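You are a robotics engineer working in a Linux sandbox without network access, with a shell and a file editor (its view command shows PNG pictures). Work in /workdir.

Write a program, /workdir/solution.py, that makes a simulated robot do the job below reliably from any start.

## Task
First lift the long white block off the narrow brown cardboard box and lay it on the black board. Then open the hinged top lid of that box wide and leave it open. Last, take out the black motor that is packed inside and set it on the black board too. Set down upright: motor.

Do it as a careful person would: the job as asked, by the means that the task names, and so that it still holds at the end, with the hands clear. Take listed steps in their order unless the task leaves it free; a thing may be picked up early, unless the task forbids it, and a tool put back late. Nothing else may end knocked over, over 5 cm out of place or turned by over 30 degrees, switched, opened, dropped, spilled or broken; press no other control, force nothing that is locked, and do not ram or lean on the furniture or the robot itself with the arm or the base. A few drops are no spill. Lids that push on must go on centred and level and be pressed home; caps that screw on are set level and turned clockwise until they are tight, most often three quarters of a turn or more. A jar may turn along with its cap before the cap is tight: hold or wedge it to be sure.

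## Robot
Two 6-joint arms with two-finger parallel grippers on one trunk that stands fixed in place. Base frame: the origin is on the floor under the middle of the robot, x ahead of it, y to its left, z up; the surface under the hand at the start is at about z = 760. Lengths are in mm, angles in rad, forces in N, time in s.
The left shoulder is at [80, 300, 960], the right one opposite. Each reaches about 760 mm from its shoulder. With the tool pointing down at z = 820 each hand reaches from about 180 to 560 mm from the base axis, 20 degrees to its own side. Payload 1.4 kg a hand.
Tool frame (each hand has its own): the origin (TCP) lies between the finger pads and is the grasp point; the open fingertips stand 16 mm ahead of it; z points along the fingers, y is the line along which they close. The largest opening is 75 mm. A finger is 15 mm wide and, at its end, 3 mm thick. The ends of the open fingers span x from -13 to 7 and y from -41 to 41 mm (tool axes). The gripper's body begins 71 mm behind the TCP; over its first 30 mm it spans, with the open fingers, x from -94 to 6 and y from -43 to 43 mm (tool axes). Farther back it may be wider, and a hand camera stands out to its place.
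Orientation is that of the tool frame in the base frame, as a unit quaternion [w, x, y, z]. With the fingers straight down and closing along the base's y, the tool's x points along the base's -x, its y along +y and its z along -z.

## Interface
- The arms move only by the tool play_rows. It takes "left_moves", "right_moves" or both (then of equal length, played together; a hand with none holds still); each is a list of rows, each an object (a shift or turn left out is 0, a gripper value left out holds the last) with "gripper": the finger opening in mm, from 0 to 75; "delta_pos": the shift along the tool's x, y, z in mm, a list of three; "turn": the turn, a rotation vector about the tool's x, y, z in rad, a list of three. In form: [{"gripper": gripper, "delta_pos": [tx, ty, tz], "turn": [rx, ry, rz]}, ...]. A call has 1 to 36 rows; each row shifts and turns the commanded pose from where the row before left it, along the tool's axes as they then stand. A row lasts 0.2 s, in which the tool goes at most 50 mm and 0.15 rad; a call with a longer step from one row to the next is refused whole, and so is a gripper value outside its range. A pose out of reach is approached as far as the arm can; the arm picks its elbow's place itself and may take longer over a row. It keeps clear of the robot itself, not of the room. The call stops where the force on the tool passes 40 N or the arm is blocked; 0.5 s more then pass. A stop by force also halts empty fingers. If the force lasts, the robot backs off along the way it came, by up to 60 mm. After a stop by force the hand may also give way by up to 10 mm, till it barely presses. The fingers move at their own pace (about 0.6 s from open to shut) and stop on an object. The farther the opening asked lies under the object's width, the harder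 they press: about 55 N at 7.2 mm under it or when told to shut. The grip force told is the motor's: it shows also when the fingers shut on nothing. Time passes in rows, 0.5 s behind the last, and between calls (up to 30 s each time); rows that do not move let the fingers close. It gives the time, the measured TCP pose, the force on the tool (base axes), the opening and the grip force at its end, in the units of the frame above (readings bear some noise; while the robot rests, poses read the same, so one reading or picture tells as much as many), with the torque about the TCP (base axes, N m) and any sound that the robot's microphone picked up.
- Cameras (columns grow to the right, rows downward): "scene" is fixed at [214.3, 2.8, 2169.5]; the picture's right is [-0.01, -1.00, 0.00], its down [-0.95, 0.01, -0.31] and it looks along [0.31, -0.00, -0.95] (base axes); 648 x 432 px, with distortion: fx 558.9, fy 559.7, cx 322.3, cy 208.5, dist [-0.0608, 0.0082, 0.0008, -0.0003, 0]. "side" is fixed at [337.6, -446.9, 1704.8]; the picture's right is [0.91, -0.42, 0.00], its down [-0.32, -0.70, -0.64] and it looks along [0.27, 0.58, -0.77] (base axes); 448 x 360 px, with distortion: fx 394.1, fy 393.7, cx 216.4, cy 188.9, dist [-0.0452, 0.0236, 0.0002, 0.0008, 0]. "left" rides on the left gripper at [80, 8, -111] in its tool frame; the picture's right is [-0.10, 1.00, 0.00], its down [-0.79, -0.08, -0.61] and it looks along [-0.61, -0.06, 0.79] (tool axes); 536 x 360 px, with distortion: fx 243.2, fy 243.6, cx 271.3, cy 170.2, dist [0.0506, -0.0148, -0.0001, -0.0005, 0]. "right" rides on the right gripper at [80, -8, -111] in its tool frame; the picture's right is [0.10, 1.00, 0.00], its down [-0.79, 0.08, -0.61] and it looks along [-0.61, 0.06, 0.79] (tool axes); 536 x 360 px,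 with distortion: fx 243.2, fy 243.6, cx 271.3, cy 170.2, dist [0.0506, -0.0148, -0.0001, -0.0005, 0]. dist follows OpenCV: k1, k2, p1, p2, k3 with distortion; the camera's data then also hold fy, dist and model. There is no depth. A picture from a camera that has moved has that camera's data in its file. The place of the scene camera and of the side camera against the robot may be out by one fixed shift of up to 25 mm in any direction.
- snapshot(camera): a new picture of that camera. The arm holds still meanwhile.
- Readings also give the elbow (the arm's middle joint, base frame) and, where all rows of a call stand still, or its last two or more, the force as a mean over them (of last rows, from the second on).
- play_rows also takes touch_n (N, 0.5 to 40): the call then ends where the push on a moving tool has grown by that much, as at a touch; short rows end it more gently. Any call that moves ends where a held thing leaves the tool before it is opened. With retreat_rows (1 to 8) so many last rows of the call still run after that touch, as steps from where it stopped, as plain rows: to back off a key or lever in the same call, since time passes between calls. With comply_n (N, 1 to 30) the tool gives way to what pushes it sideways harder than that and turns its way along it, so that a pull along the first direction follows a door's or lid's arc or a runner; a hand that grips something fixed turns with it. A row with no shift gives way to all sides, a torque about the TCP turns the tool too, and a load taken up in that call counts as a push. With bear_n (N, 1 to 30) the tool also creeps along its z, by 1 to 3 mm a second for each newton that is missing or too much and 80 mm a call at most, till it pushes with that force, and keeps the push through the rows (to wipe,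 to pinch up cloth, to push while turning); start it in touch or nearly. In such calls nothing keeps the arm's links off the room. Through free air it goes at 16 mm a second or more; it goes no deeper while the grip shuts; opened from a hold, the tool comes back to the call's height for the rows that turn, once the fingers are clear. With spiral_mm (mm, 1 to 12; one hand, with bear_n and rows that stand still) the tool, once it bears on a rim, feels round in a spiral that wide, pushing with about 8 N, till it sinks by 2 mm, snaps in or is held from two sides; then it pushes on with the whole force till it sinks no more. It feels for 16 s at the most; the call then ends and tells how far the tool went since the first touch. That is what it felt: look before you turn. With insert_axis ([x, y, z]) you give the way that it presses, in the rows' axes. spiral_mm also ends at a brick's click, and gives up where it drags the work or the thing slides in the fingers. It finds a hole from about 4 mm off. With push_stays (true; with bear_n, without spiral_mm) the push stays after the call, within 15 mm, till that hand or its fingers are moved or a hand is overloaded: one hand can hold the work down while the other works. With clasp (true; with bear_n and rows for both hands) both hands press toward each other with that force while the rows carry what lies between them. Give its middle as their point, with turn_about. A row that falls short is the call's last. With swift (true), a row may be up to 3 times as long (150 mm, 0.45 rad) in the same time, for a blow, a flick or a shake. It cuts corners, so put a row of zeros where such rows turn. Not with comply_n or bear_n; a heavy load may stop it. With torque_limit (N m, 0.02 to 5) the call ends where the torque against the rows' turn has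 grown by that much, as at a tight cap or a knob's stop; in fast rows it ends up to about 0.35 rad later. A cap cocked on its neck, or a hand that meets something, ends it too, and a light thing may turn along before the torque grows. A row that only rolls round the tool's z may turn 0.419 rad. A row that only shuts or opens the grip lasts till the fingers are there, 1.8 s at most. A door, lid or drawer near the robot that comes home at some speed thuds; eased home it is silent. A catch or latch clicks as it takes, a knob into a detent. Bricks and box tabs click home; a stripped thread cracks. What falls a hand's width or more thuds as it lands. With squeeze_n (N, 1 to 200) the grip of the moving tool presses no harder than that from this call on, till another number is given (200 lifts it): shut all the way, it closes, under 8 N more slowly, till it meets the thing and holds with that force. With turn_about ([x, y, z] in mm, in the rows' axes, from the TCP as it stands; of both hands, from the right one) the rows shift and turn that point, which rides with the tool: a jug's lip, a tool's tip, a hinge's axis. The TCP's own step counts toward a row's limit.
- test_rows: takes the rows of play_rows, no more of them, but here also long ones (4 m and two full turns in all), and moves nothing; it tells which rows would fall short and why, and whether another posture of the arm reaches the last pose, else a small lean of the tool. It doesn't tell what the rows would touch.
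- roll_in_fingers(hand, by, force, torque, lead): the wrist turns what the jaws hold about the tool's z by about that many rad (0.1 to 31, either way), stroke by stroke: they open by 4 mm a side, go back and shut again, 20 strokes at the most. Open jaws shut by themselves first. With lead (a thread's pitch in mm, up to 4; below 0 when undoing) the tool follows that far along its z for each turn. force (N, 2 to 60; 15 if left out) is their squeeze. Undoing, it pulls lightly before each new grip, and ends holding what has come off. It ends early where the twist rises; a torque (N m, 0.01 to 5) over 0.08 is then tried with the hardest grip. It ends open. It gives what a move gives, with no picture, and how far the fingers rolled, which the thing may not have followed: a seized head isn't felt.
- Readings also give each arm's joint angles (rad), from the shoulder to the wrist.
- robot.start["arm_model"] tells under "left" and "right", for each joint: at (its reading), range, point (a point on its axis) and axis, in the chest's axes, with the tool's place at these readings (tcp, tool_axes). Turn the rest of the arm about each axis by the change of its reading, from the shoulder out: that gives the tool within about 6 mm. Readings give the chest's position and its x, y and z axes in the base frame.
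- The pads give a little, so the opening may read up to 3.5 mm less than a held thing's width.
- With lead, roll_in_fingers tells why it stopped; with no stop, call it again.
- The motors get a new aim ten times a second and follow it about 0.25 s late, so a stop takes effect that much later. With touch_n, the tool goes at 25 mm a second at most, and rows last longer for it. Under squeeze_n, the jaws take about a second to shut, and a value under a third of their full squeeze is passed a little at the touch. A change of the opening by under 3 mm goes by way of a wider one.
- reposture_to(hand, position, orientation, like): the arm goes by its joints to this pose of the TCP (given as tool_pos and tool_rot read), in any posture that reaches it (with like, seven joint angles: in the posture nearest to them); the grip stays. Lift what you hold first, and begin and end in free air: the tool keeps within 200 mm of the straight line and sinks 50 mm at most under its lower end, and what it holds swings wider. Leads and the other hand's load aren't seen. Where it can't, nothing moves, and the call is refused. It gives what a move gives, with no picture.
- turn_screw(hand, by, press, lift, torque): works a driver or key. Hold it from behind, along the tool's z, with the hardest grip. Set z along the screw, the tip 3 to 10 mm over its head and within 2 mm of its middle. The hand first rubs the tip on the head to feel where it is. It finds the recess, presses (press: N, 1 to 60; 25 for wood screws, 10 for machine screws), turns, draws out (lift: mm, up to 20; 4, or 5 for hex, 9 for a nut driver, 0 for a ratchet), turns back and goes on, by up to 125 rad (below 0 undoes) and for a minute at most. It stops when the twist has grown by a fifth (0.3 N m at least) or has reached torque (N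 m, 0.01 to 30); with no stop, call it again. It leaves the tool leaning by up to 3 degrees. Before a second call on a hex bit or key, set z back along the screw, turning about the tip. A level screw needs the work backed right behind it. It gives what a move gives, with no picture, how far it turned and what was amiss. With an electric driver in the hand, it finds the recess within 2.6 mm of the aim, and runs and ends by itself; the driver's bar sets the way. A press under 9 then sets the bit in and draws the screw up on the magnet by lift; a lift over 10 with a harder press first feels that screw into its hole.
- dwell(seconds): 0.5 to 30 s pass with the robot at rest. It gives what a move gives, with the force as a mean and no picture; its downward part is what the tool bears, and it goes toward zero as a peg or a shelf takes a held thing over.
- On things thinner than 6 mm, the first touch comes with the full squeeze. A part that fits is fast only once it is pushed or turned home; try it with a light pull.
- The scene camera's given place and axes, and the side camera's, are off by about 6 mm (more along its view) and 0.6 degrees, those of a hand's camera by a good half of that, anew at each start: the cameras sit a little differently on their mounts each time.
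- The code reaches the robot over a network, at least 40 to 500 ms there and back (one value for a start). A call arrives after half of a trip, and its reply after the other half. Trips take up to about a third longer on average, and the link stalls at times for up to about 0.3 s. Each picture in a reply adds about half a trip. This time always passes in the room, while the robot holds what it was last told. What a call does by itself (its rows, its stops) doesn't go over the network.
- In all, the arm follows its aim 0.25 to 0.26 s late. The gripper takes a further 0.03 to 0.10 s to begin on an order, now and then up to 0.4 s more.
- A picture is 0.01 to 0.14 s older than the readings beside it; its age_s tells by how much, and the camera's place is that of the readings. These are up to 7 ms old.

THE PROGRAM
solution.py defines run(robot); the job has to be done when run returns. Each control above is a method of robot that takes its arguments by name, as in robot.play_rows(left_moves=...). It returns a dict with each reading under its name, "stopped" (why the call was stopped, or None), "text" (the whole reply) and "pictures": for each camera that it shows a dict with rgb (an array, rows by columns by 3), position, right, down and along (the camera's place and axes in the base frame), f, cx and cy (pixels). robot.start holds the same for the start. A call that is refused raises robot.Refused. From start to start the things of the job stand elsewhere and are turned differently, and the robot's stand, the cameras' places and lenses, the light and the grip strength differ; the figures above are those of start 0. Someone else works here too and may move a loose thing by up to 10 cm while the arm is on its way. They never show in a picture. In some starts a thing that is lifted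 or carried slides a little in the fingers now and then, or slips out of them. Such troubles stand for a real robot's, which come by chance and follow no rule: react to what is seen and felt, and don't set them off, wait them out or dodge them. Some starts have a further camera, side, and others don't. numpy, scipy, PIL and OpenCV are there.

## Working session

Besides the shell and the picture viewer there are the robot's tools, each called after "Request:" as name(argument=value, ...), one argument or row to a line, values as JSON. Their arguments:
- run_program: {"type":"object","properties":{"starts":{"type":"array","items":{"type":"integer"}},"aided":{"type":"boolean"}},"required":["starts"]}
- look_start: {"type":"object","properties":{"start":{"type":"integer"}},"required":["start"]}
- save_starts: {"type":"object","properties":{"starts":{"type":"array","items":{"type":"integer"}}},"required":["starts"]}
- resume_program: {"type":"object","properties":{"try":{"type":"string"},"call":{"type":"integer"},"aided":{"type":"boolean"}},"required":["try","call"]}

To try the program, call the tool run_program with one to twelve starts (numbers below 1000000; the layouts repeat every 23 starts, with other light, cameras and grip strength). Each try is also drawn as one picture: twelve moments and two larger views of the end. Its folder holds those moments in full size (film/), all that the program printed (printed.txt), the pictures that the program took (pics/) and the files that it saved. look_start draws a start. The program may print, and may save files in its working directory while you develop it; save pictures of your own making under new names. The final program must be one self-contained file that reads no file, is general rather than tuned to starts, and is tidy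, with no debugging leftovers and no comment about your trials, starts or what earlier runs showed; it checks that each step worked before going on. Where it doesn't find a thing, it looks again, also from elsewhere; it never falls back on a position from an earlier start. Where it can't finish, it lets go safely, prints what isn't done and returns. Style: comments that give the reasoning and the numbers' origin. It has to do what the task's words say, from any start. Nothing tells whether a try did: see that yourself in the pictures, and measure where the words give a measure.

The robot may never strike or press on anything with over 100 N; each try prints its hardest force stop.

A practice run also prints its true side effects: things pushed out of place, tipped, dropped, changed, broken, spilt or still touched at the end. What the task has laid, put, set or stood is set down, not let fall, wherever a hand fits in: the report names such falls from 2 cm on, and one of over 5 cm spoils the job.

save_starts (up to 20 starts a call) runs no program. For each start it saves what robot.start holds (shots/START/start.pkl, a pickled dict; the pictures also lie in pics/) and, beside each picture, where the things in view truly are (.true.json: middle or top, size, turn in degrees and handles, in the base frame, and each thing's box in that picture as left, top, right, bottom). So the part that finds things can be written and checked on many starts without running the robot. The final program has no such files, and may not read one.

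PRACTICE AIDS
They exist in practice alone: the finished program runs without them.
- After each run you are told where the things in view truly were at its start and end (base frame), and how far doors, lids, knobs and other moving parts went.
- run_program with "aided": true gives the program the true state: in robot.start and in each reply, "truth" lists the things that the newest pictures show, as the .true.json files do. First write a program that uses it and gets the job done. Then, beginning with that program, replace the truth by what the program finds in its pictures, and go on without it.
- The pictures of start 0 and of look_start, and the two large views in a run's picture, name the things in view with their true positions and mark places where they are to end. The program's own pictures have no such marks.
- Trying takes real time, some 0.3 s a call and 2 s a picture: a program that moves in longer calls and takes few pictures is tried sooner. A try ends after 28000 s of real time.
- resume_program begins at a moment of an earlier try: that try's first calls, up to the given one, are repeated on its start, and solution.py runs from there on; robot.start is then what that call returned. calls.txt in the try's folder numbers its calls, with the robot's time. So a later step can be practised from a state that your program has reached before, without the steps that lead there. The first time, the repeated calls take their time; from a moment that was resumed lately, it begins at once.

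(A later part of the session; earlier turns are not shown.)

```bash
cd /workdir; cat p0_head.py p1_vision.py
```

```text
"""Block off the box and on to the board, lid wide open, motor out and on to the board.

The left arm does all of it. The fixed camera tells roughly where box and board are. The hand
camera then fits the outline of each thing just before it is touched, because the arm's readings
are some millimetres and degrees out while lid and shaft leave only two or three millimetres.

Lengths are in mm and angles in degrees. The pose of a thing is (x, y, z of its foot, yaw), in
the base frame as the arm reads it.
"""
from collections import namedtuple
from copy import copy
from itertools import combinations, product

import cv2
import numpy as np
from scipy.ndimage import map_coordinates
from scipy.optimize import least_squares
from scipy.spatial import cKDTree
from scipy.spatial.transform import Rotation

# Sizes of the things (length, width, height).
BOX = (196, 71, 113)            # walls only; the lid is hinged at the far end
CARD = 2                        # thickness of the lid
FLAP = 16                       # tuck flap under the lid's free end
BLOCK = (118, 24, 16)
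BLOCK_TIPPED = (118, 16, 24)    # after a fall it may rest on a narrow side
BOARD = (378, 312, 17)
MOTOR = (42, 42, 47)            # body only
MOTOR_TIPPED = (47, 42, 42)     # on its side, with the shaft along x
BOSS, SHAFT = 2, 20             # how far these stand out of the motor's bright plate
CAP = 8                         # thickness of that plate and of its twin at the rear
BOX_FLOOR = 3
TABLE = 760                     # from the robot's data; the hand camera corrects it

TIP = np.array([6.5, 0, 16])    # the point of the wedge-shaped fingers, in the tool frame
WIDE = 75                       # largest opening
UP = np.array([0, 0, 1.0])


class Unfinished(Exception):
    """A step can't be completed."""


def spin(vector):
    return Rotation.from_rotvec(np.radians(vector)).as_matrix()


def turn(axis, angle):
    return spin(angle * np.eye(3)['xyz'.index(axis)])


def at(pose, points):
    """Points of a thing's own frame in the base frame."""
    return pose[:3] + np.asarray(points, float) @ turn('z', pose[3]).T


def within(pose, points):
    """Points of the base frame in a thing's own frame."""
    return (np.asarray(points, float) - pose[:3]) @ turn('z', pose[3])


def outside(pose, size, points):
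    """How far points lie outside a thing's footprint; below 0 inside it."""
    return (np.abs(within(pose, points)[..., :2]) - np.divide(size[:2], 2)).max(-1)


def wrap(angle, period):
    return (angle + period / 2) % period - period / 2


def ramp(value, low, high):
    return np.clip((value - low) / (high - low), 0, 1)


def cuboid(xs, ys, zs):
    return np.array(list(product(xs, ys, zs)), float)


def corners(size):
    return cuboid((-0.5, 0.5), (-0.5, 0.5), (0, 1)) * size


def grid(size, step):
    """Points all over a rectangle, its edges included."""
    xs, ys = (np.linspace(-side / 2, side / 2, int(side / step) + 1) for side in size[:2])
    return cuboid(xs, ys, [0])


# ---------------------------------------------------------------------------- pictures

class View:
    """A picture and the pose of its camera. A correction of its tilt turns it about pivot."""

    def __init__(self, picture, place, axes, pivot=None):
        self.rgb = picture['rgb'].astype(np.float32)
        self.focal = np.array([picture['f'], picture.get('fy', picture['f'])])
        self.centre = np.array([picture['cx'], picture['cy']])
        self.dist = picture.get('dist', np.zeros(5))
        self.place, self.axes = place, axes
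        self.pivot = place if pivot is None else pivot
        self.clear = np.zeros(self.rgb.shape[:2], np.uint8)
        self.clear[3:-3, 3:-3] = 1

    def pixel(self, points):
        local = (points - self.place) @ self.axes
        # The limits keep points far outside the picture from folding back into it.
        depth = np.maximum(local[..., 2], 1)
        x, y = (np.clip(local[..., i] / depth, -1.6, 1.6) for i in (0, 1))
        k1, k2, p1, p2, k3 = self.dist
        r = np.minimum(x * x + y * y, 2.5)
        gain = 1 + r * (k1 + r * (k2 + r * k3))
        bent = [x * gain + 2 * p1 * x * y + p2 * (r + 2 * x * x),
                y * gain + 2 * p2 * x * y + p1 * (r + 2 * y * y)]
        return np.stack(bent, -1) * self.focal + self.centre

    def hide(self, corners, margin=4):
        """Leave out what a convex body with these corners covers."""
        hull = cv2.convexHull(np.int32(self.pixel(corners)))
        cv2.fillConvexPoly(self.clear, hull, 0)
        cv2.polylines(self.clear, [hull], True, 0, 2 * margin)

    def straighten(self, change):
        self.place = self.pivot + spin(change) @ (self.place - self.pivot)
        self.axes = spin(change) @ self.axes

    def shows(self, pixels):
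        return sample(self.clear, pixels, 0) > 0


def sample(image, pixels, order=1):
    return map_coordinates(image, [pixels[..., 1], pixels[..., 0]], order=order, mode='nearest')


# Each material gives two maps. The first says from 0 to 1 how likely a pixel is of it and guides
# the search; the second is linear in the colours, so that an edge lies where it changes fastest.
# Typical colours: card (240, 205, 155), table (50, 38, 30), board (62, 65, 65), white is neutral.

def card(rgb):
    r, g, b = rgb.transpose(2, 0, 1)
    return ramp(g, 70, 110) * (0.5 + 0.5 * ramp(r - b, 15, 40)), (r + g) / 2 - 0.2 * b


def white(rgb):
    r, g, b = rgb.transpose(2, 0, 1)
    return ramp(b / (r + 1), 0.72, 0.94) * ramp(b, 85, 125), b - 0.6 * r


def metal(rgb):
    """The motor's caps are white where they mirror the light, elsewhere as dull as (130, 120, 110)."""
    r, g, b = rgb.transpose(2, 0, 1)
    return ramp(b / (r + 1), 0.68, 0.8) * ramp(b, 75, 125), b


def slate(rgb):
    r, g, b = cv2.GaussianBlur(rgb, (0, 0), 1).transpose(2, 0, 1)
    likely = ramp((g + b - 2 * r) / (2 * g + 1), -0.3, 0.25) * ramp(g, 28, 45) * ramp(g, 140, 110)
    return likely, 100 * likely


def changed(rgb):
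    """For the difference of two pictures."""
    size = np.linalg.norm(rgb, axis=2)
    return ramp(size, 10, 30), size


# An edge runs from a to b and has the thing on the side opposite to out. With the normals of its
# two faces given, it counts only where it is part of the silhouette. A slit is a thin dark line.
Edge = namedtuple('Edge', 'a b out count faces slit', defaults=((UP, -UP), False))


class Outline:
    """Points along the edges of a thing, in its own frame, and what the thing is made of.

    A search begins by comparing places span mm inside and outside; that must fit into the thing.
    """

    def __init__(self, material, edges, span=15):
        self.material, self.span = material, span
        self.edge = np.repeat(np.arange(len(edges)), [e.count for e in edges])
        a, b, self.out, _, self.faces, slit = (np.array(v, float)[self.edge] for v in zip(*edges))
        self.slit = slit > 0
        # The last 4 % at either end are left out, as corners are rounded.
        share = np.concatenate([(np.arange(e.count) + 0.5) / e.count for e in edges])
        self.points = a + (b - a) * (0.04 + 0.92 * share)[:, None]
        self.along = (b - a) / np.linalg.norm(b - a, axis=1, keepdims=True)


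def top_edges(size, counts, corner=0):
    """The four edges of a cuboid's top."""
    x, y, z = size[0] / 2, size[1] / 2, size[2]
    edges = []
    for s in (1, -1):
        edges.append(Edge((corner - x, s * y, z), (x - corner, s * y, z), (0, s, 0), counts[0]))
        edges.append(Edge((s * x, corner - y, z), (s * x, y - corner, z), (s, 0, 0), counts[1]))
    return edges


def silhouette_edges(size, spacing):
    """The twelve edges of a cuboid."""
    half, edges = np.diag(size) / 2, []
    for i in range(3):
        j, k = (i + 1) % 3, (i + 2) % 3
        for s, t in ((1, 1), (1, -1), (-1, 1), (-1, -1)):
            middle = half[2] + s * half[j] + t * half[k]
            faces = s * np.eye(3)[j], t * np.eye(3)[k]
            edges.append(Edge(middle - half[i], middle + half[i], sum(faces),
                              round(size[i] / spacing), faces))
    return edges


def sleeve_edges(size):
    """Where the block's white skin ends: at its silhouette, or 2 mm down a dark end that shows."""
    edges = [edge for edge in silhouette_edges(size, 7) if edge.out[2] > 0 or not edge.out[0]]
    for s in (1, -1):
        x, y, z = s * size[0] / 2, size[1] / 2, size[2] - 2
        edges.append(Edge((x, -y, z), (x, y, z), -UP, 6, ((s, 0, 0), (0, 0, 0))))
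    return edges


def cap_edges():
    """The two bright strips on top of a motor that lies on its side; its corners are cut off."""
    shifts = [np.array([s * (MOTOR_TIPPED[0] - CAP) / 2, 0, 0]) for s in (1, -1)]
    return [edge._replace(a=edge.a + shift, b=edge.b + shift) for shift in shifts
            for edge in top_edges((CAP, MOTOR_TIPPED[1] - 6, MOTOR_TIPPED[2]), (2, 8))]


def finger_edges():
    """Ends and outer edges (y, z) of the open fingers' flat face, measured in the hand camera."""
    edges, faces = [], ((1, 0, 0), (-1, 0, 0))
    for s, profile in ((1, ((41.4, 13.8), (45.8, -11), (62.3, -50), (62.2, -62))),
                       (-1, ((41.3, 13.8), (45.6, -11), (63.8, -54), (63.6, -62)))):
        line = [(TIP[0], s * y, z) for y, z in profile]
        edges += [Edge(a, b, (0, s, 0), n, faces) for a, b, n in zip(line, line[1:], (10, 10, 4))]
        edges.append(Edge((TIP[0], s * 39.6, 16.1), (TIP[0], s * 40.6, 16.1), UP, 5, faces))
    return edges


def on_lid(angle, radius, side=0.0, under=0.0):
    """A point of the lid, in the box's frame; radius counts from the hinge."""
    hinge = np.array([BOX[0] / 2, 0, BOX[2] + CARD / 2])
    return hinge + turn('y', angle) @ [-radius, side, -under]


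# A slit shows between the front wall and the shut lid, 2.5 mm behind the wall's outer face.
LID_LENGTH = BOX[0] - 2.5
SLIT = Edge(on_lid(0, LID_LENGTH, -32, 0.5), on_lid(0, LID_LENGTH, 32, 0.5), (-1, 0, 0), 14,
            slit=True)
SHUT_BOX = Outline(card, silhouette_edges((*BOX[:2], BOX[2] + CARD), 8) + [SLIT])
# With the lid up, the front wall's rim stands against the shaded inside, and the far wall's rim no
# longer against the background.
RIM = Edge((CARD - BOX[0] / 2, -28, BOX[2]), (CARD - BOX[0] / 2, 28, BOX[2]), (1, 0, 0), 10)
OPEN_BOX = Outline(card, [e for e in silhouette_edges(BOX, 8) if tuple(e.out) != (1, 0, 1)] + [RIM])
BOARD_TOP = Outline(slate, top_edges(BOARD, (24, 20)), span=30)
BLOCK_FLAT = Outline(white, sleeve_edges(BLOCK), span=10)
BLOCK_ON_EDGE = Outline(white, sleeve_edges(BLOCK_TIPPED), span=8)
# In the box the motor's plate differs from what is behind it by hue, outside it by brightness.
MOTOR_IN_BOX = Outline(white, top_edges(MOTOR, (10, 10), corner=5), span=10)
MOTOR_TOP = Outline(metal, top_edges(MOTOR, (10, 10), corner=5), span=10)
MOTOR_SIDE = Outline(metal, cap_edges(), span=5)
FINGERS = Outline(changed, finger_edges(), span=3)


def project(view, outline, state):
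    """Pixels of an outline's points, their outward normals and which of them can be seen.

    A state is a pose and two more angles that correct the view's tilt; many may be given at once.
    """
    tilt = spin(state[..., [4, 5, 3]] * [1, 1, 0])
    axes = tilt @ spin(state[..., 3:4] * UP)
    origin = view.pivot + np.einsum('...ij,...j->...i', tilt, state[..., :3] - view.pivot)
    pixels, ahead, outside = (
        view.pixel(origin[..., None, :] + (outline.points + shift) @ axes.swapaxes(-1, -2))
        for shift in (0, outline.along, outline.out))
    normals = (ahead - pixels)[..., ::-1] * [-1, 1]
    normals *= np.sign(((outside - pixels) * normals).sum(-1, keepdims=True))
    normals /= np.linalg.norm(normals, axis=-1, keepdims=True) + 1e-9
    eye = np.einsum('...i,...ij->...j', view.place - origin, axes)[..., None, :] - outline.points
    facing = np.einsum('...ni,nki->...nk', eye, outline.faces) > 0
    return pixels, normals, facing[..., 0] != facing[..., 1]


def slopes(view, outline, state, scale):
    """How many pixels each point moves across its edge when a value changes by its scale."""
    pixels, normals, _ = project(view, outline, state + np.vstack([0 * scale, np.diag(scale) / 100]))
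    return ((pixels[1:] - pixels[0]) * normals[0]).sum(-1).T * 100


def search(view, outline, guess, spread, count=5000):
    """The state within guess +- spread whose outline best parts the material from the rest.

    The best of many drawn states are varied round by round, each time by about as many pixels as
    that round's span, over which the contrast across the edges is taken.
    """
    likely = outline.material(view.rgb)[0]
    random = np.random.default_rng(0)
    states = guess + random.uniform(-1, 1, (count, 6)) * spread
    first = outline.span * view.focal[0] / np.linalg.norm(guess[:3] - view.place)
    for span in np.geomspace(max(first, 4), 2.5, 6):
        soft = cv2.GaussianBlur(likely, (0, 0), span / 2.5)
        scores = []
        for part in np.array_split(states, len(states) // 500):
            pixels, normals, rim = project(view, outline, part)
            rim &= ~outline.slit
            inner, outer = (sample(soft, pixels + s * span * normals, 0) for s in (-1, 1))
            # A hidden point speaks neither for a state nor against it.
            contrast = np.where(view.shows(pixels), inner - outer, 0.1)
            scores.append((contrast * rim).sum(1) / rim.sum(1))
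        best = states[np.argsort(-np.concatenate(scores))[:40]]
        moves = slopes(view, outline, best[0], spread) / span
        scatter = np.linalg.inv(4 * moves.T @ moves / len(moves) + 8 * np.eye(6))
        varied = best[random.integers(0, len(best), 1000)]
        varied = varied + random.multivariate_normal(np.zeros(6), scatter, 1000) * spread
        states = np.vstack([best, np.clip(varied, guess - spread, guess + spread)])
    return best[0]


def find_edges(image, pixels, normals, slit, reach):
    """How far along each normal the clearest edge lies, within reach pixels, and its contrast."""
    offsets = np.arange(-reach - 3, reach + 3.01, 0.25)
    lines = pixels[:, None] + normals[:, None] * offsets[:, None]
    across = normals[:, None, ::-1] * [-1, 1]
    profile = sum(sample(image, lines + k * across) for k in (-1.5, 0, 1.5)) / 3
    step = profile[:, 8:-16] - profile[:, 16:-8]
    dip = np.minimum(profile[:, :-24], profile[:, 24:]) - profile[:, 12:-12]
    contrast, offsets = np.where(slit[:, None], dip, step), offsets[12:-12]
    peak = (contrast * (1 - 0.4 * (offsets / reach) ** 2)).argmax(1)
    top = contrast[np.arange(len(peak)), peak]
    weight = np.maximum(contrast - 0.6 * top[:, None], 0)
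    weight *= np.abs(offsets - offsets[peak, None]) <= 1.5
    return weight @ offsets / (weight.sum(1) + 1e-9), top


SURE = 0.6                      # share of an outline that must be found where it is expected
CERTAIN = 0.72                  # and in a wide search, where look-alikes come to about 0.55


# found tells for each point whether it lies on an edge, seen whether it is in view at all.
class Fit(namedtuple('Fit', 'pose tilt found seen')):
    def share(self, least=20):
        """The share of the outline that was found; fewer than least points in view prove less."""
        return self.found.sum() / max(self.seen.sum(), least)


def refine(view, outline, state, guess, spread, reaches):
    """Draw the outline on to the picture's edges. guess +- spread holds what they leave open."""
    image = outline.material(view.rgb)[1]
    for reach in reaches:
        pixels, normals, rim = project(view, outline, state)
        gaps, contrast = find_edges(image, pixels, normals, outline.slit, reach)
        seen = rim & view.shows(pixels)
        # A contrast of 9 is about three times the cameras' grain.
        clear = seen & (contrast > 9) & view.shows(pixels + normals * gaps[:, None])
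        moves = slopes(view, outline, state, spread)
        # Reweighted least squares: points far from the others' verdict lose their say.
        width, step = max(0.6, reach / 4), np.zeros(6)
        for loose in (8, 4, 2, 1, 1, 1):
            weight = clear / (1 + ((gaps - moves @ step) / (loose * width)) ** 2) / width ** 2
            step = np.linalg.solve(moves.T * weight @ moves + 2 * np.eye(6),
                                   moves.T @ (weight * gaps) + 2 * (guess - state) / spread)
        state = state + step * spread
    return Fit(state[:4], state[4:], clear & (np.abs(gaps - moves @ step) < 1.5), seen)


def locate(view, outline, pose, spread, wide=False):
    """Fit an outline near a pose; spread is for x, y, z, yaw and tilt. If wide, search first."""
    guess, spread = np.r_[pose, 0, 0], np.r_[spread, spread[-1]].astype(float)
    far, near = (14, 8, 5, 3, 2, 2), (5, 4, 3, 2, 2)
    if not wide:
        return refine(view, outline, guess, guess, spread, far)
    # The search may leave some edges of a large thing many pixels out; on a small one so long a
    # reach would stray to other edges.
    state = search(view, outline, guess, spread)
    return max((refine(view, outline, state, guess, spread, reaches)
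                for reaches in [near] + [far] * (outline.span >= 15)), key=Fit.share)


def track(view, outline, pose, near, far):
    """Fit an outline close by; unless nearly all of it is there, see if it is better farther off."""
    fit = locate(view, outline, pose, near)
    if fit.share() < 0.85:
        other = locate(view, outline, pose, far, True)
        if other.share() > max(CERTAIN, fit.share() + 0.1) and other.found.sum() >= fit.found.sum():
            return other
    return fit


def light_patches(view, level, area):
    """Middles of the white or grey patches of about this area, taken to lie at this level."""
    step = 2
    points = np.dstack(np.broadcast_arrays(*np.ogrid[250:750:step, -330:480:step], level))
    pixels = view.pixel(points)
    red, blue = (sample(view.rgb[..., i], pixels) for i in (0, 2))
    # A sheen makes the board as bright as dull metal, so each place is held against its neighbours.
    mask = (blue > cv2.medianBlur(np.uint8(blue), 61) + 25.0) & (blue > 0.74 * red)
    # This takes away the white leads on the table, which are 5 mm thick, but not the motor's caps.
    mask = cv2.morphologyEx(np.uint8(mask & view.shows(pixels)), cv2.MORPH_OPEN, np.ones((3, 3)))
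    count, labels = cv2.connectedComponents(mask)
    patches = (points[labels == label] for label in range(1, count))
    return [patch.mean(0) for patch in patches if 0.08 < len(patch) * step ** 2 / area < 3.5]


def motor_tilt(view, pose):
    """By how much the plate of a standing motor is off level."""
    view = copy(view)
    view.pivot = at(pose, MOTOR[2] * UP)
    return np.linalg.norm(locate(view, MOTOR_TOP, pose, (5, 5, 5, 10, 30)).tilt)


def shaft_end(view, pose):
    """Which way along x the shaft of a lying motor points. The body may hide it at the far end."""
    near = np.sign(within(pose, view.place)[0])
    # Lines across the shaft; seen from the side, the pose may be out by 7 mm along them.
    lines = cuboid(near * (MOTOR_TIPPED[0] / 2 + np.arange(8, SHAFT, 2)), np.arange(-12, 13),
                   [MOTOR_TIPPED[2] / 2]).reshape(-1, 25, 3)
    # The shaft's glint is 100 or more brighter than the board or the table.
    contrast = np.ptp(sample(view.rgb[..., 2], view.pixel(at(pose, lines))), axis=1)
    return near if np.median(contrast) > 50 else -near
```

```bash
cd /workdir; cat p2_arm.py; sed -n 1,330p p3_job.py
```

```text
# ---------------------------------------------------------------------------- the arm

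def attitude(heading, lean, roll=0):
    """Tool axes for fingers that point down, then lean forward by lean and to the left by roll."""
    return turn('z', heading) @ turn('x', roll) @ turn('y', -lean) @ np.diag([-1.0, 1, -1])


def gripper_parts(opening):
    """Corners of the two fingers and the body, in the tool frame, from their outline on camera."""
    finger = np.array([(7, 0, 16), (7, 4, 16), (0, 0, 16), (-13, 0, -2), (-62, 0, -62),
                       (7, 8, -11), (7, 26, -52), (7, 26, -70), (7, 0, -70), (-40, 26, -70)], float)
    finger[:, 1] += opening / 2
    return finger, finger * [1, -1, 1], cuboid((7, -60), (-46, 46), (-62, -110))


def hand_points(opening):
    """Points all over the gripper, and over its camera; from the tip and in the tool's axes."""
    wrist = cuboid((7, -94), (-46, 46), (-71, -170))
    # A 42 mm square case round the camera's given place, and its bracket.
    side = ((97, -98), (63, -124), (111, -116), (77, -142), (7, -150), (7, -170))
    camera = [(x, y, z) for x, z in side for y in (-15, 31)]
    return [np.vstack([np.linspace(a, b, 12) for part in parts for a, b in combinations(part, 2)]) - TIP
            for parts in ((*gripper_parts(opening), wrist), [camera])]


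class Arm:
    """The left arm, steered by the point midway between its fingertips."""

    def __init__(self, robot):
        self.robot, self.reading = robot, robot.start
        # How the hand is truly turned against its reading; this stays much the same in the tool
        # frame from pose to pose, so the pictures of the box can measure it.
        self.twist = np.eye(3)
        picture = robot.start['pictures']['left']
        self.mount = ((picture['position'] - self.tcp) @ self.axes,
                      self.axes.T @ camera_axes(picture))
        self.model = {key: np.array(value) for key, value in robot.start['arm_model']['left'].items()
                      if key in ('at', 'range', 'point', 'axis', 'tcp', 'tool_axes')}
        self.chest = np.array(robot.start['chest position'])
        self.shoulder = self.chest + self.model['point'][0]
        # Every joint keeps 0.06 rad from its stops, and the elbow stays bent by 0.5 rad: nearer to
        # straight, its friction reads as a force of tens of newtons and stops the moves.
        self.limits = self.model['range'] + [0.06, -0.06]
        upper, fore = np.diff(self.model['point'][2:5], axis=0)
        bend = np.arccos(upper @ fore / np.linalg.norm(upper) / np.linalg.norm(fore))
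        self.limits[3, 0] = self.model['at'][3] - bend + 0.5

    @property
    def tcp(self):
        return np.array(self.reading['left_tool_pos'])

    @property
    def axes(self):
        return tool_axes(self.reading['left_tool_rot']) @ self.twist

    @property
    def tip(self):
        return self.tcp + self.axes @ TIP

    @property
    def heading(self):
        return np.degrees(np.arctan2(-self.axes[0, 1], self.axes[1, 1]))

    @property
    def lean(self):
        return np.degrees(np.arctan2(-self.axes[2, 0], -self.axes[2, 2]))

    @property
    def opening(self):
        return self.reading['left_opening']

    def reaches(self, tip, axes):
        """Whether the arm's model gets there within the limits."""
        model = self.model
        free = np.nonzero(self.limits[:, 0] < self.limits[:, 1])[0]
        low, high = self.limits[free].T

        def miss(angles):
            turns = Rotation.from_rotvec(model['axis'][free] * (angles - model['at'][free])[:, None])
            place, frame = model['tcp'], model['tool_axes'].T @ self.twist
            for point, matrix in zip(model['point'][free][::-1], turns.as_matrix()[::-1]):
                place, frame = point + matrix @ (place - point), matrix @ frame
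            return np.r_[self.chest + place + frame @ TIP - tip, 200 * (frame - axes).ravel()]

        first = np.clip(model['at'][free], low + 0.01, high - 0.01)
        return least_squares(miss, first, bounds=(low, high), ftol=1e-3, max_nfev=25).cost < 0.5

    def play(self, rows, **options):
        self.reading = self.robot.play_rows(left_moves=rows, **options)
        return not self.reading['stopped']

    def move(self, tip, axes=None, pace=30, opening=None):
        """Go straight there at pace mm a row. False if the call was stopped.

        The rows count from the measured pose, so each move also makes up for what the soft joints
        left over from the last.
        """
        start = self.axes
        axes = start if axes is None else axes
        shift = tip - axes @ TIP - self.tcp
        swing = Rotation.from_matrix(self.twist @ start.T @ axes @ self.twist.T).as_rotvec()
        count = int(np.ceil(max(np.linalg.norm(shift) / pace, np.linalg.norm(swing) / 0.11, 1)))
        rows = []
        for i in range(count):
            frame = start @ self.twist.T @ spin(np.degrees(swing) * i / count)
            rows.append({'delta_pos': (shift @ frame / count).tolist(),
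                         'turn': (swing / count).tolist()})
        if opening is not None:
            rows[0]['gripper'] = opening
        return all(self.play(rows[i:i + 36]) for i in range(0, count, 36))

    def creep(self, level):
        """Sink to a level in steps too small to overshoot much, or until something holds it up.

        The joints stick over about 6 mm of height, so 10 mm without effect mean a touch; at about
        0.7 N/mm that is a gentle one. The last row takes the strain off again. After a free
        descent 2 mm of it must go, or the hand slips on when the fingers move.
        """
        start, strain = self.tip[2], 0
        while self.tip[2] > level + 0.5 and strain < 10:
            before = self.tip[2]
            step = np.clip(0.7 * (before - level), 1.2, 3)
            self.move(self.tip - step * UP)
            strain = max(strain + step - (before - self.tip[2]), 0)
        if start > level + 0.5:
            self.move(self.tip + (2 if strain < 10 else strain) * UP)

    def grip(self, opening, squeeze=200):
        self.play([{'gripper': opening}], squeeze_n=squeeze)

    def view(self):
        picture = self.robot.snapshot(camera='left')['pictures']['left']
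        place, axes = self.mount
        view = View(picture, self.tcp + self.axes @ place, self.axes @ axes, self.tcp)
        for part in gripper_parts(self.opening):
            view.hide(self.tcp + part @ self.axes.T)
        return view

    def find_mount(self):
        """Measure where the hand camera truly sits; its given place is out by up to 10 mm.

        The fingers may be darker or lighter than what is behind them, but they are all that
        changes between a picture with them shut and one with them open.
        """
        views = []
        for opening in (0, WIDE):
            self.grip(opening)
            views.append(View(self.robot.snapshot(camera='left')['pictures']['left'], *self.mount))
        shut, view = views
        view.rgb -= shut.rgb * np.median((view.rgb + 1) / (shut.rgb + 1))    # the exposure adapts
        fit = locate(view, FINGERS, np.zeros(4), (12, 12, 12, 0.5, 0.5), True)
        if fit.share() < 0.8:
            return False
        view.straighten(-np.r_[fit.tilt, 0])
        self.mount = within(fit.pose, view.place), turn('z', -fit.pose[3]) @ view.axes
        return True

    def straighten(self, change):
        """Take over that the hand is truly turned by this much more, about the base's axes."""
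        self.twist = self.twist @ spin(change @ self.axes)


def tool_axes(quaternion):
    return Rotation.from_quat(np.roll(quaternion, -1)).as_matrix()


def camera_axes(picture):
    """The given axes are rounded; this makes them square again."""
    u, _, v = np.linalg.svd(np.array([picture['right'], picture['down'], picture['along']]).T)
    return u @ v


# ---------------------------------------------------------------------------- the job

# A thing in one of the ways it can rest. holds: where the fingertips may go, in its own frame, the
# best first. ready: the opening on the way there. widths: what the opening may read when it is
# held (the pads give by up to 3.5 mm). skew: how far askew the fingers may close on it. lean: the
# hand's; every degree adds 3 mm to its reach over the board.
Thing = namedtuple('Thing', 'name outline size holds ready widths squeeze skew lean', defaults=[32])
# The block is soft foam: 12 N dent it by about 3 mm, 30 N would halve its width. Held in the
# middle it hangs level; the other holds serve where that is out of reach or too near the box.
# They lie below its foot, so that the fingers sink until they touch what it lies on.
FLAT_BLOCK = Thing('block', BLOCK_FLAT, BLOCK, [(x, 0, -3) for x in (0, -15, -30, -45)],
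                   44, (5, 28), 12, 45)
TIPPED_BLOCK = FLAT_BLOCK._replace(outline=BLOCK_ON_EDGE, size=BLOCK_TIPPED)
# The fingers are too thick to pass between the motor's body and the walls, so they take its 5 mm
# shaft, as low as the boss allows. Opened by more than 14 mm they would rub on the walls.
STANDING_MOTOR = Thing('motor', MOTOR_TOP, (*MOTOR[:2], MOTOR[2] + SHAFT),
                       [(0, 0, MOTOR[2] + BOSS + 1.5)], 24, (2, 7), 200, 45)
PACKED_MOTOR = STANDING_MOTOR._replace(outline=MOTOR_IN_BOX, ready=14)
LEANING_MOTOR = STANDING_MOTOR._replace(ready=34)
# If it has fallen over, the end of its shaft is pinched so lightly that it swings upright when it
# is lifted.
LYING_MOTOR = Thing('motor', MOTOR_SIDE, MOTOR_TIPPED,
                    [(MOTOR_TIPPED[0] / 2 + SHAFT - 4, 0, MOTOR_TIPPED[2] / 2 - 6)],
                    20, (2, 9), 8, 15)
AT_THE_BOX = {'block': (FLAT_BLOCK, TIPPED_BLOCK), 'motor': (PACKED_MOTOR,)}
ELSEWHERE = {'block': (FLAT_BLOCK, TIPPED_BLOCK), 'motor': (STANDING_MOTOR, LYING_MOTOR)}

# Spreads of a fit (x, y, z, yaw, tilt). From pose to pose the readings' error changes by about
# STEADY; somebody may also have moved the thing by 100 mm.
STEADY = (5, 5, 4, 1.5, 1.2)
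MOVED = (115, 115, 4, 40, 1.2)
OVER_ALL = TABLE + BOX[2] + 60  # a height at which the hand may go anywhere
LEAST_ROOM = 10                 # a thing comes to rest up to so far from its spot

PINCH = 177                     # radius from the hinge at which the lid is pinched
AJAR = 28                       # the pinch holds to about 40 degrees
LID_WIDE = 125                  # its stop is at 150


def hand_at(thing, pose):
    """Tip and axes of the hand when the thing in it is at this pose."""
    return at(pose, thing.holds[0]), attitude(pose[3], thing.lean)


class Job:
    def __init__(self, robot):
        self.robot, self.arm = robot, Arm(robot)
        self.box = self.board = None
        self.lid = 0
        self.taken = np.zeros((0, 3))   # what lies on the board, in the board's frame
        self.held = None                # the thing in the fingers, with its present hold and lean
        self.kept = None                # the spot that is kept free for the motor
        self.placed = {}                # thing and pose, by name, of what has been set down

    # ------------------------------------------------------------------------ getting about

    def bearing(self, point):
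        x, y, _ = point - self.arm.shoulder
        return np.degrees(np.arctan2(y, x))

    def drawn_in(self, tip, axes):
        """The nearest point toward the shoulder that the arm reaches; over the box, along that."""
        over_box = self.box is not None and abs(within(self.box, tip)[1]) < BOX[1]
        way = turn('z', self.box[3] if over_box else self.bearing(tip))[:, 0]
        for back in range(0, 360, 12):
            if self.arm.reaches(tip - back * way, axes):
                return tip - back * way
        raise Unfinished('a place is out of reach')

    def travel(self, tip, axes, opening=None):
        """Take the empty hand there over the top of everything on the table."""
        arm, stops = self.arm, []
        if arm.tip[2] < OVER_ALL - 15:
            stops.append((np.r_[arm.tip[:2], OVER_ALL], arm.axes, 30, None))
        if tip[2] < OVER_ALL - 15 and np.linalg.norm((tip - arm.tip)[:2]) > 40:
            stops.append((np.r_[tip[:2], OVER_ALL], axes, 40, opening))
        for place, frame, *rest in stops + [(tip, axes, 40, opening)]:
            if not arm.move(self.drawn_in(place, frame), frame, *rest):
                raise Unfinished('the arm was stopped on its way')

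    def withdraw(self):
        """Set down whatever is still held, right where it is, and take the hand away."""
        if self.held and self.holds():
            self.arm.creep(self.box[2])
        self.let_go(max(self.arm.opening + 10, 14))
        self.travel(self.arm.shoulder + [300, 0, 30], attitude(0, 10), WIDE)

    # ------------------------------------------------------------------------ box and board

    def fixed_views(self):
        for camera in ('scene', 'side'):
            if camera in self.robot.start['pictures']:
                picture = self.robot.snapshot(camera=camera)['pictures'][camera]
                yield View(picture, np.array(picture['position']), camera_axes(picture))

    def find_box_and_board(self):
        """Both from one fixed camera, so that they share its error of up to 25 mm."""
        for _ in range(3):
            for view in self.fixed_views():
                # The spreads cover what the left arm can reach.
                box = locate(view, SHUT_BOX, [540, 200, TABLE, 0], (200, 250, 0.1, 90, 0.01), True)
                board = locate(view, BOARD_TOP, [500, 0, TABLE, 0], (200, 300, 0.1, 90, 0.01), True)
                # The box's shaded sides are lost against the table, so less is asked of it.
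                if box.share() > 0.4 and board.share() > SURE:
                    self.box, self.board, self.taken = box.pose, board.pose, self.taken[:0]
                    view.hide(at(self.box, corners(BOX)))
                    self.note_taken(view)
                    return
            # The arm may be in the way: swing it outward.
            self.travel(self.arm.shoulder + turn('z', 35) @ (self.arm.tip - self.arm.shoulder),
                        turn('z', 35) @ self.arm.axes)
        raise Unfinished('the box and the board were not found')

    def calibrate(self):
        """Find the hand camera's mount, with the fingers held up against wall and ceiling."""
        arm = self.arm
        for heading, lean in ((30, 88), (55, 85), (0, 88), (15, 100)):
            # In front of the shoulder, high enough for the camera, which now hangs below the hand.
            tip = arm.shoulder + turn('z', heading) @ [430, 0, 160]
            self.travel(tip, attitude(heading, lean), 0)
            if arm.find_mount():
                return
        raise Unfinished('the hand camera does not see its own fingers')

    def face_box(self, back=0):
        """From here the hand camera sees the whole box below the open fingers."""
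        tip = at(self.box, [-115 - back, 0, 235 + back / 2])
        self.travel(tip, attitude(self.box[3], 16), WIDE)

    def align_with_box(self):
        """Tie the fixed camera's findings to the arm's readings, and measure the hand's twist."""
        arm = self.arm
        for back in (0, 50):
            self.face_box(back)
            # The fixed camera is out by up to 25 mm and the hand by up to 6 degrees.
            fit = locate(arm.view(), SHUT_BOX, self.box, (50, 50, 12, 10, 7), True)
            if fit.share() > CERTAIN:
                break
        else:
            return False
        if fit.found[SHUT_BOX.slit].mean() < 0.5:
            return False
        # The box stands level and the fixed camera has its yaw to a degree, so whatever else the
        # fit shows is the hand's doing.
        arm.straighten(-np.r_[fit.tilt, 0])
        error = self.box[3] - fit.pose[3]
        arm.straighten(error * UP)
        shift = np.r_[arm.tcp + turn('z', error) @ (fit.pose[:3] - arm.tcp) - self.box[:3], 0]
        self.box, self.board = self.box + shift, self.board + shift
        return True

    def survey(self):
        # The idle right hand starts beside the board, where the left one needs room.
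        step = np.array([-10, -35, 20]) @ tool_axes(self.robot.start['right_tool_rot'])
        self.robot.play_rows(right_moves=[{'delta_pos': step.tolist()}] * 6)
        self.find_box_and_board()
        self.calibrate()
        for _ in range(3):
            if self.align_with_box():
                # The motor is held higher up than the block, so less of the board is in its reach.
                self.kept = self.choose_spot(STANDING_MOTOR)
                return
            self.travel(self.arm.shoulder + [330, 60, 60], attitude(10, 10))
            self.find_box_and_board()
        raise Unfinished("the hand camera did not find the box, with the lid's free end near")

    def below_lid(self, view):
        """A lid that is ajar covers the rims, and the more of them the lower it stands."""
        if 0 < self.lid < 90:
            near = np.interp(self.lid, (7, AJAR), (-85, -15))
            view.hide(at(self.box, cuboid((near, BOX[0] / 2), (-45, 45), [BOX[2]])))
        return view

    def see_box(self, view, anywhere=False):
        """Bring the box's pose and the hand's twist up to date. False if it isn't there."""
        outline = OPEN_BOX if self.lid else SHUT_BOX
        self.below_lid(view)
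        fit = (track(view, outline, self.box, STEADY, MOVED) if anywhere
               else locate(view, outline, self.box, STEADY))
        # From beside the box a shaded side wall shows, and the fit may take its top for its foot.
        # That gives a rough place but a false tilt.
        ahead = abs(within(fit.pose, view.place)[1]) < BOX[1] / 2
        # A large change of the twist is believed only if nearly all of the outline agrees.
        if fit.share() < (0.93 if ahead and np.abs(fit.tilt).max() > 4 else SURE):
            return False
        self.box = fit.pose
        if ahead:
            view.straighten(-np.r_[fit.tilt, 0])
            self.arm.straighten(-np.r_[fit.tilt, 0])
        if self.lid > 90:
            view.hide(at(self.box, corners((0, *BOX[1:])) - [BOX[0] / 2 - CARD, 0, 0]))
        return True

    def view_of_box(self):
        """Stand before the box, wherever it is by now, and return the view."""
        for back in (0, 0, 60, 0, 120, 0, 0):
            self.face_box(back)
            view, before = self.arm.view(), self.box
            if self.see_box(view, True) and not back and np.linalg.norm(self.box - before) < 15:
                return view
        raise Unfinished('the box was lost from sight')

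    def note_taken(self, view):
        """All that may lie on the board is light; the board itself stays under 110."""
        points = grid(np.subtract(BOARD, 24), 5) + BOARD[2] * UP
        pixels = view.pixel(at(self.board, points))
        light = view.shows(pixels) & (sample(view.rgb[..., 1], pixels) > 135)
        self.taken = np.vstack([self.taken, points[light]])

    def see_board(self, view):
        """Follow the board if it has been moved; the view must already leave out what is held."""
        view.hide(at(self.box, corners(BOX)))
        pose = np.r_[self.board[:2], self.box[2], self.board[3]]
        fit = track(view, BOARD_TOP, pose, (8, 8, 4, 2, 2), (115, 115, 6, 40, 3))
        if fit.share() < SURE:
            return False
        self.board = fit.pose
        self.note_taken(view)
        return True

    def on_board(self, points):
        return outside(self.board, BOARD, points).max() < 0

    def in_box(self, point):
        return outside(self.box, BOX, point) < 0 and point[2] < self.box[2] + BOX[2] - 15

    def board_side(self):
        return np.sign(within(self.box, self.board[:3])[1])

    # ------------------------------------------------------------------------ finding things

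    def match(self, things, view, guesses, reach):
        """The best match within reach (x, y) of the guessed feet, as (thing, pose), or None."""
        best, found = CERTAIN, None
        for guess, thing in product(guesses, things):
            fit = locate(view, thing.outline, np.r_[guess, 0], (*reach, 3, 90, 0.3), True)
            if fit.share(26) > best:
                # An outline's two ends are alike; its x is taken to point away from the robot.
                bearing = self.bearing(fit.pose[:3])
                fit.pose[3] = bearing + wrap(fit.pose[3] - bearing, 180)
                if thing is LYING_MOTOR:
                    end = shaft_end(view, fit.pose)
                    thing = thing._replace(holds=np.multiply(thing.holds, [end, 1, 1]))
                # Upright, the tilt reads under 3 degrees; with one edge on the block it is 20.
                if thing is STANDING_MOTOR and motor_tilt(view, fit.pose) > 8:
                    thing = LEANING_MOTOR
                best, found = fit.share(26), (thing, fit.pose)
        return found

    def look_at_box(self, name):
        view = self.view_of_box()
        level = BOX[2] + CARD if name == 'block' else BOX_FLOOR
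        found = self.match(AT_THE_BOX[name], view, [at(self.box, level * UP)], (110, 60))
        if found is None and name == 'motor':
            # From farther forward the front wall hides less of the inside.
            self.travel(at(self.box, [-10, 0, 160]), attitude(self.box[3], 16), WIDE)
            view = self.arm.view()
            self.see_box(view)
            found = self.match(AT_THE_BOX[name], view, [at(self.box, [-40, 0, level])], (50, 25))
        # What lies on the table beside the box may pass for something smaller at the lid's level.
        return found if found and outside(self.box, BOX, found[1][:3]) < 0 else None

    def may_lie_at(self, point):
        """Labels and note pads look much alike, but lie beyond the hand's reach and any fall."""
        return (np.hypot(*(point - self.arm.shoulder)[:2]) < 650
                and (self.on_board(point) or outside(self.box, BOX, point) < 180))

    def look_toward(self, place, distance):
        """Point the open fingers at a place on the table; the camera sees it clear of them."""
        for lean in (14, 23, 32):
            # A smaller turn of the wrist keeps the readings' error nearer to what was measured.
            axes = attitude(self.bearing(place) / 2, lean)
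            tip = np.r_[place[:2], self.box[2]] - distance * axes[:, 2]
            if self.arm.reaches(tip, axes):
                break
        self.travel(tip, axes, WIDE)
        return self.arm.view()

    def look_round(self, name, near=()):
        """Look over these places, then over the board and the table all round the box."""
        side = self.board_side()
        tour = at(self.box, [(-40, 130 * side, 0), (-40, 290 * side, 0), (-200, 0, 0),
                             (-40, -130 * side, 0)])
        for distance, place in [*product((180, 260), near), *product((180, 260), tour)]:
            view = self.look_toward(place, distance)
            self.see_board(view)
            for other, (thing, pose) in self.placed.items():
                if other != name:
                    view.hide(at(pose, corners(thing.size)))
            length, width, height = BLOCK if name == 'block' else MOTOR
            patches = light_patches(view, self.box[2] + BOARD[2] + height, length * width)
            seeds = [*near, *filter(self.may_lie_at, patches)]
            feet = [np.r_[seed[:2], self.box[2] + BOARD[2] * self.on_board(seed)] for seed in seeds]
            found = self.match(ELSEWHERE[name], view, feet, (40, 40))
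            if found:
                return found
        return None

    def follow(self, thing, pose):
        """Look at the thing again from where the hand is now. None if it is no longer there."""
        view, local = self.arm.view(), within(self.box, pose[:3])
        # In the box the front wall may hide the motor; then it is where the box says.
        boxed = self.in_box(pose[:3]) and self.see_box(view)
        pose = np.r_[at(self.box, local), pose[3]]
        fit = locate(view, thing.outline, pose, (6, 6, 3, 4, 0.3))
        if fit.share() > SURE and np.linalg.norm((fit.pose - pose)[:3]) < 18:
            return fit.pose
        # What is out of the picture, or rests aslant and so fits only by half, has not gone.
        return pose if boxed or fit.seen.sum() < 15 or fit.share() > 0.35 else None

    # ------------------------------------------------------------------------ picking up

    def clearance(self, tip, axes, parts):
        """How far the hand's parts keep from the walls. Each stays wholly on one side of them.

        Beside the board, its edge counts too. A finger slides off a wall's thin rim, but not off
        the board, so that is taken to be 5 mm larger.
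        """
        inside, off_board, gaps = self.in_box(tip), not self.on_board(tip), []
        for part in parts:
            points = tip + part @ axes.T
            height, out = points[:, 2] - self.box[2], outside(self.box, BOX, points)
            sides = (out, -out - CARD) if inside else (out,)
            gaps.append(max(np.maximum(apart, height - BOX[2]).min() for apart in sides))
            if off_board and not inside:
                out = outside(self.board, BOARD, points)
                gaps.append(np.maximum(out, height - BOARD[2]).min() - 5)
        return min(gaps)

    def plan_grip(self, thing, pose):
```

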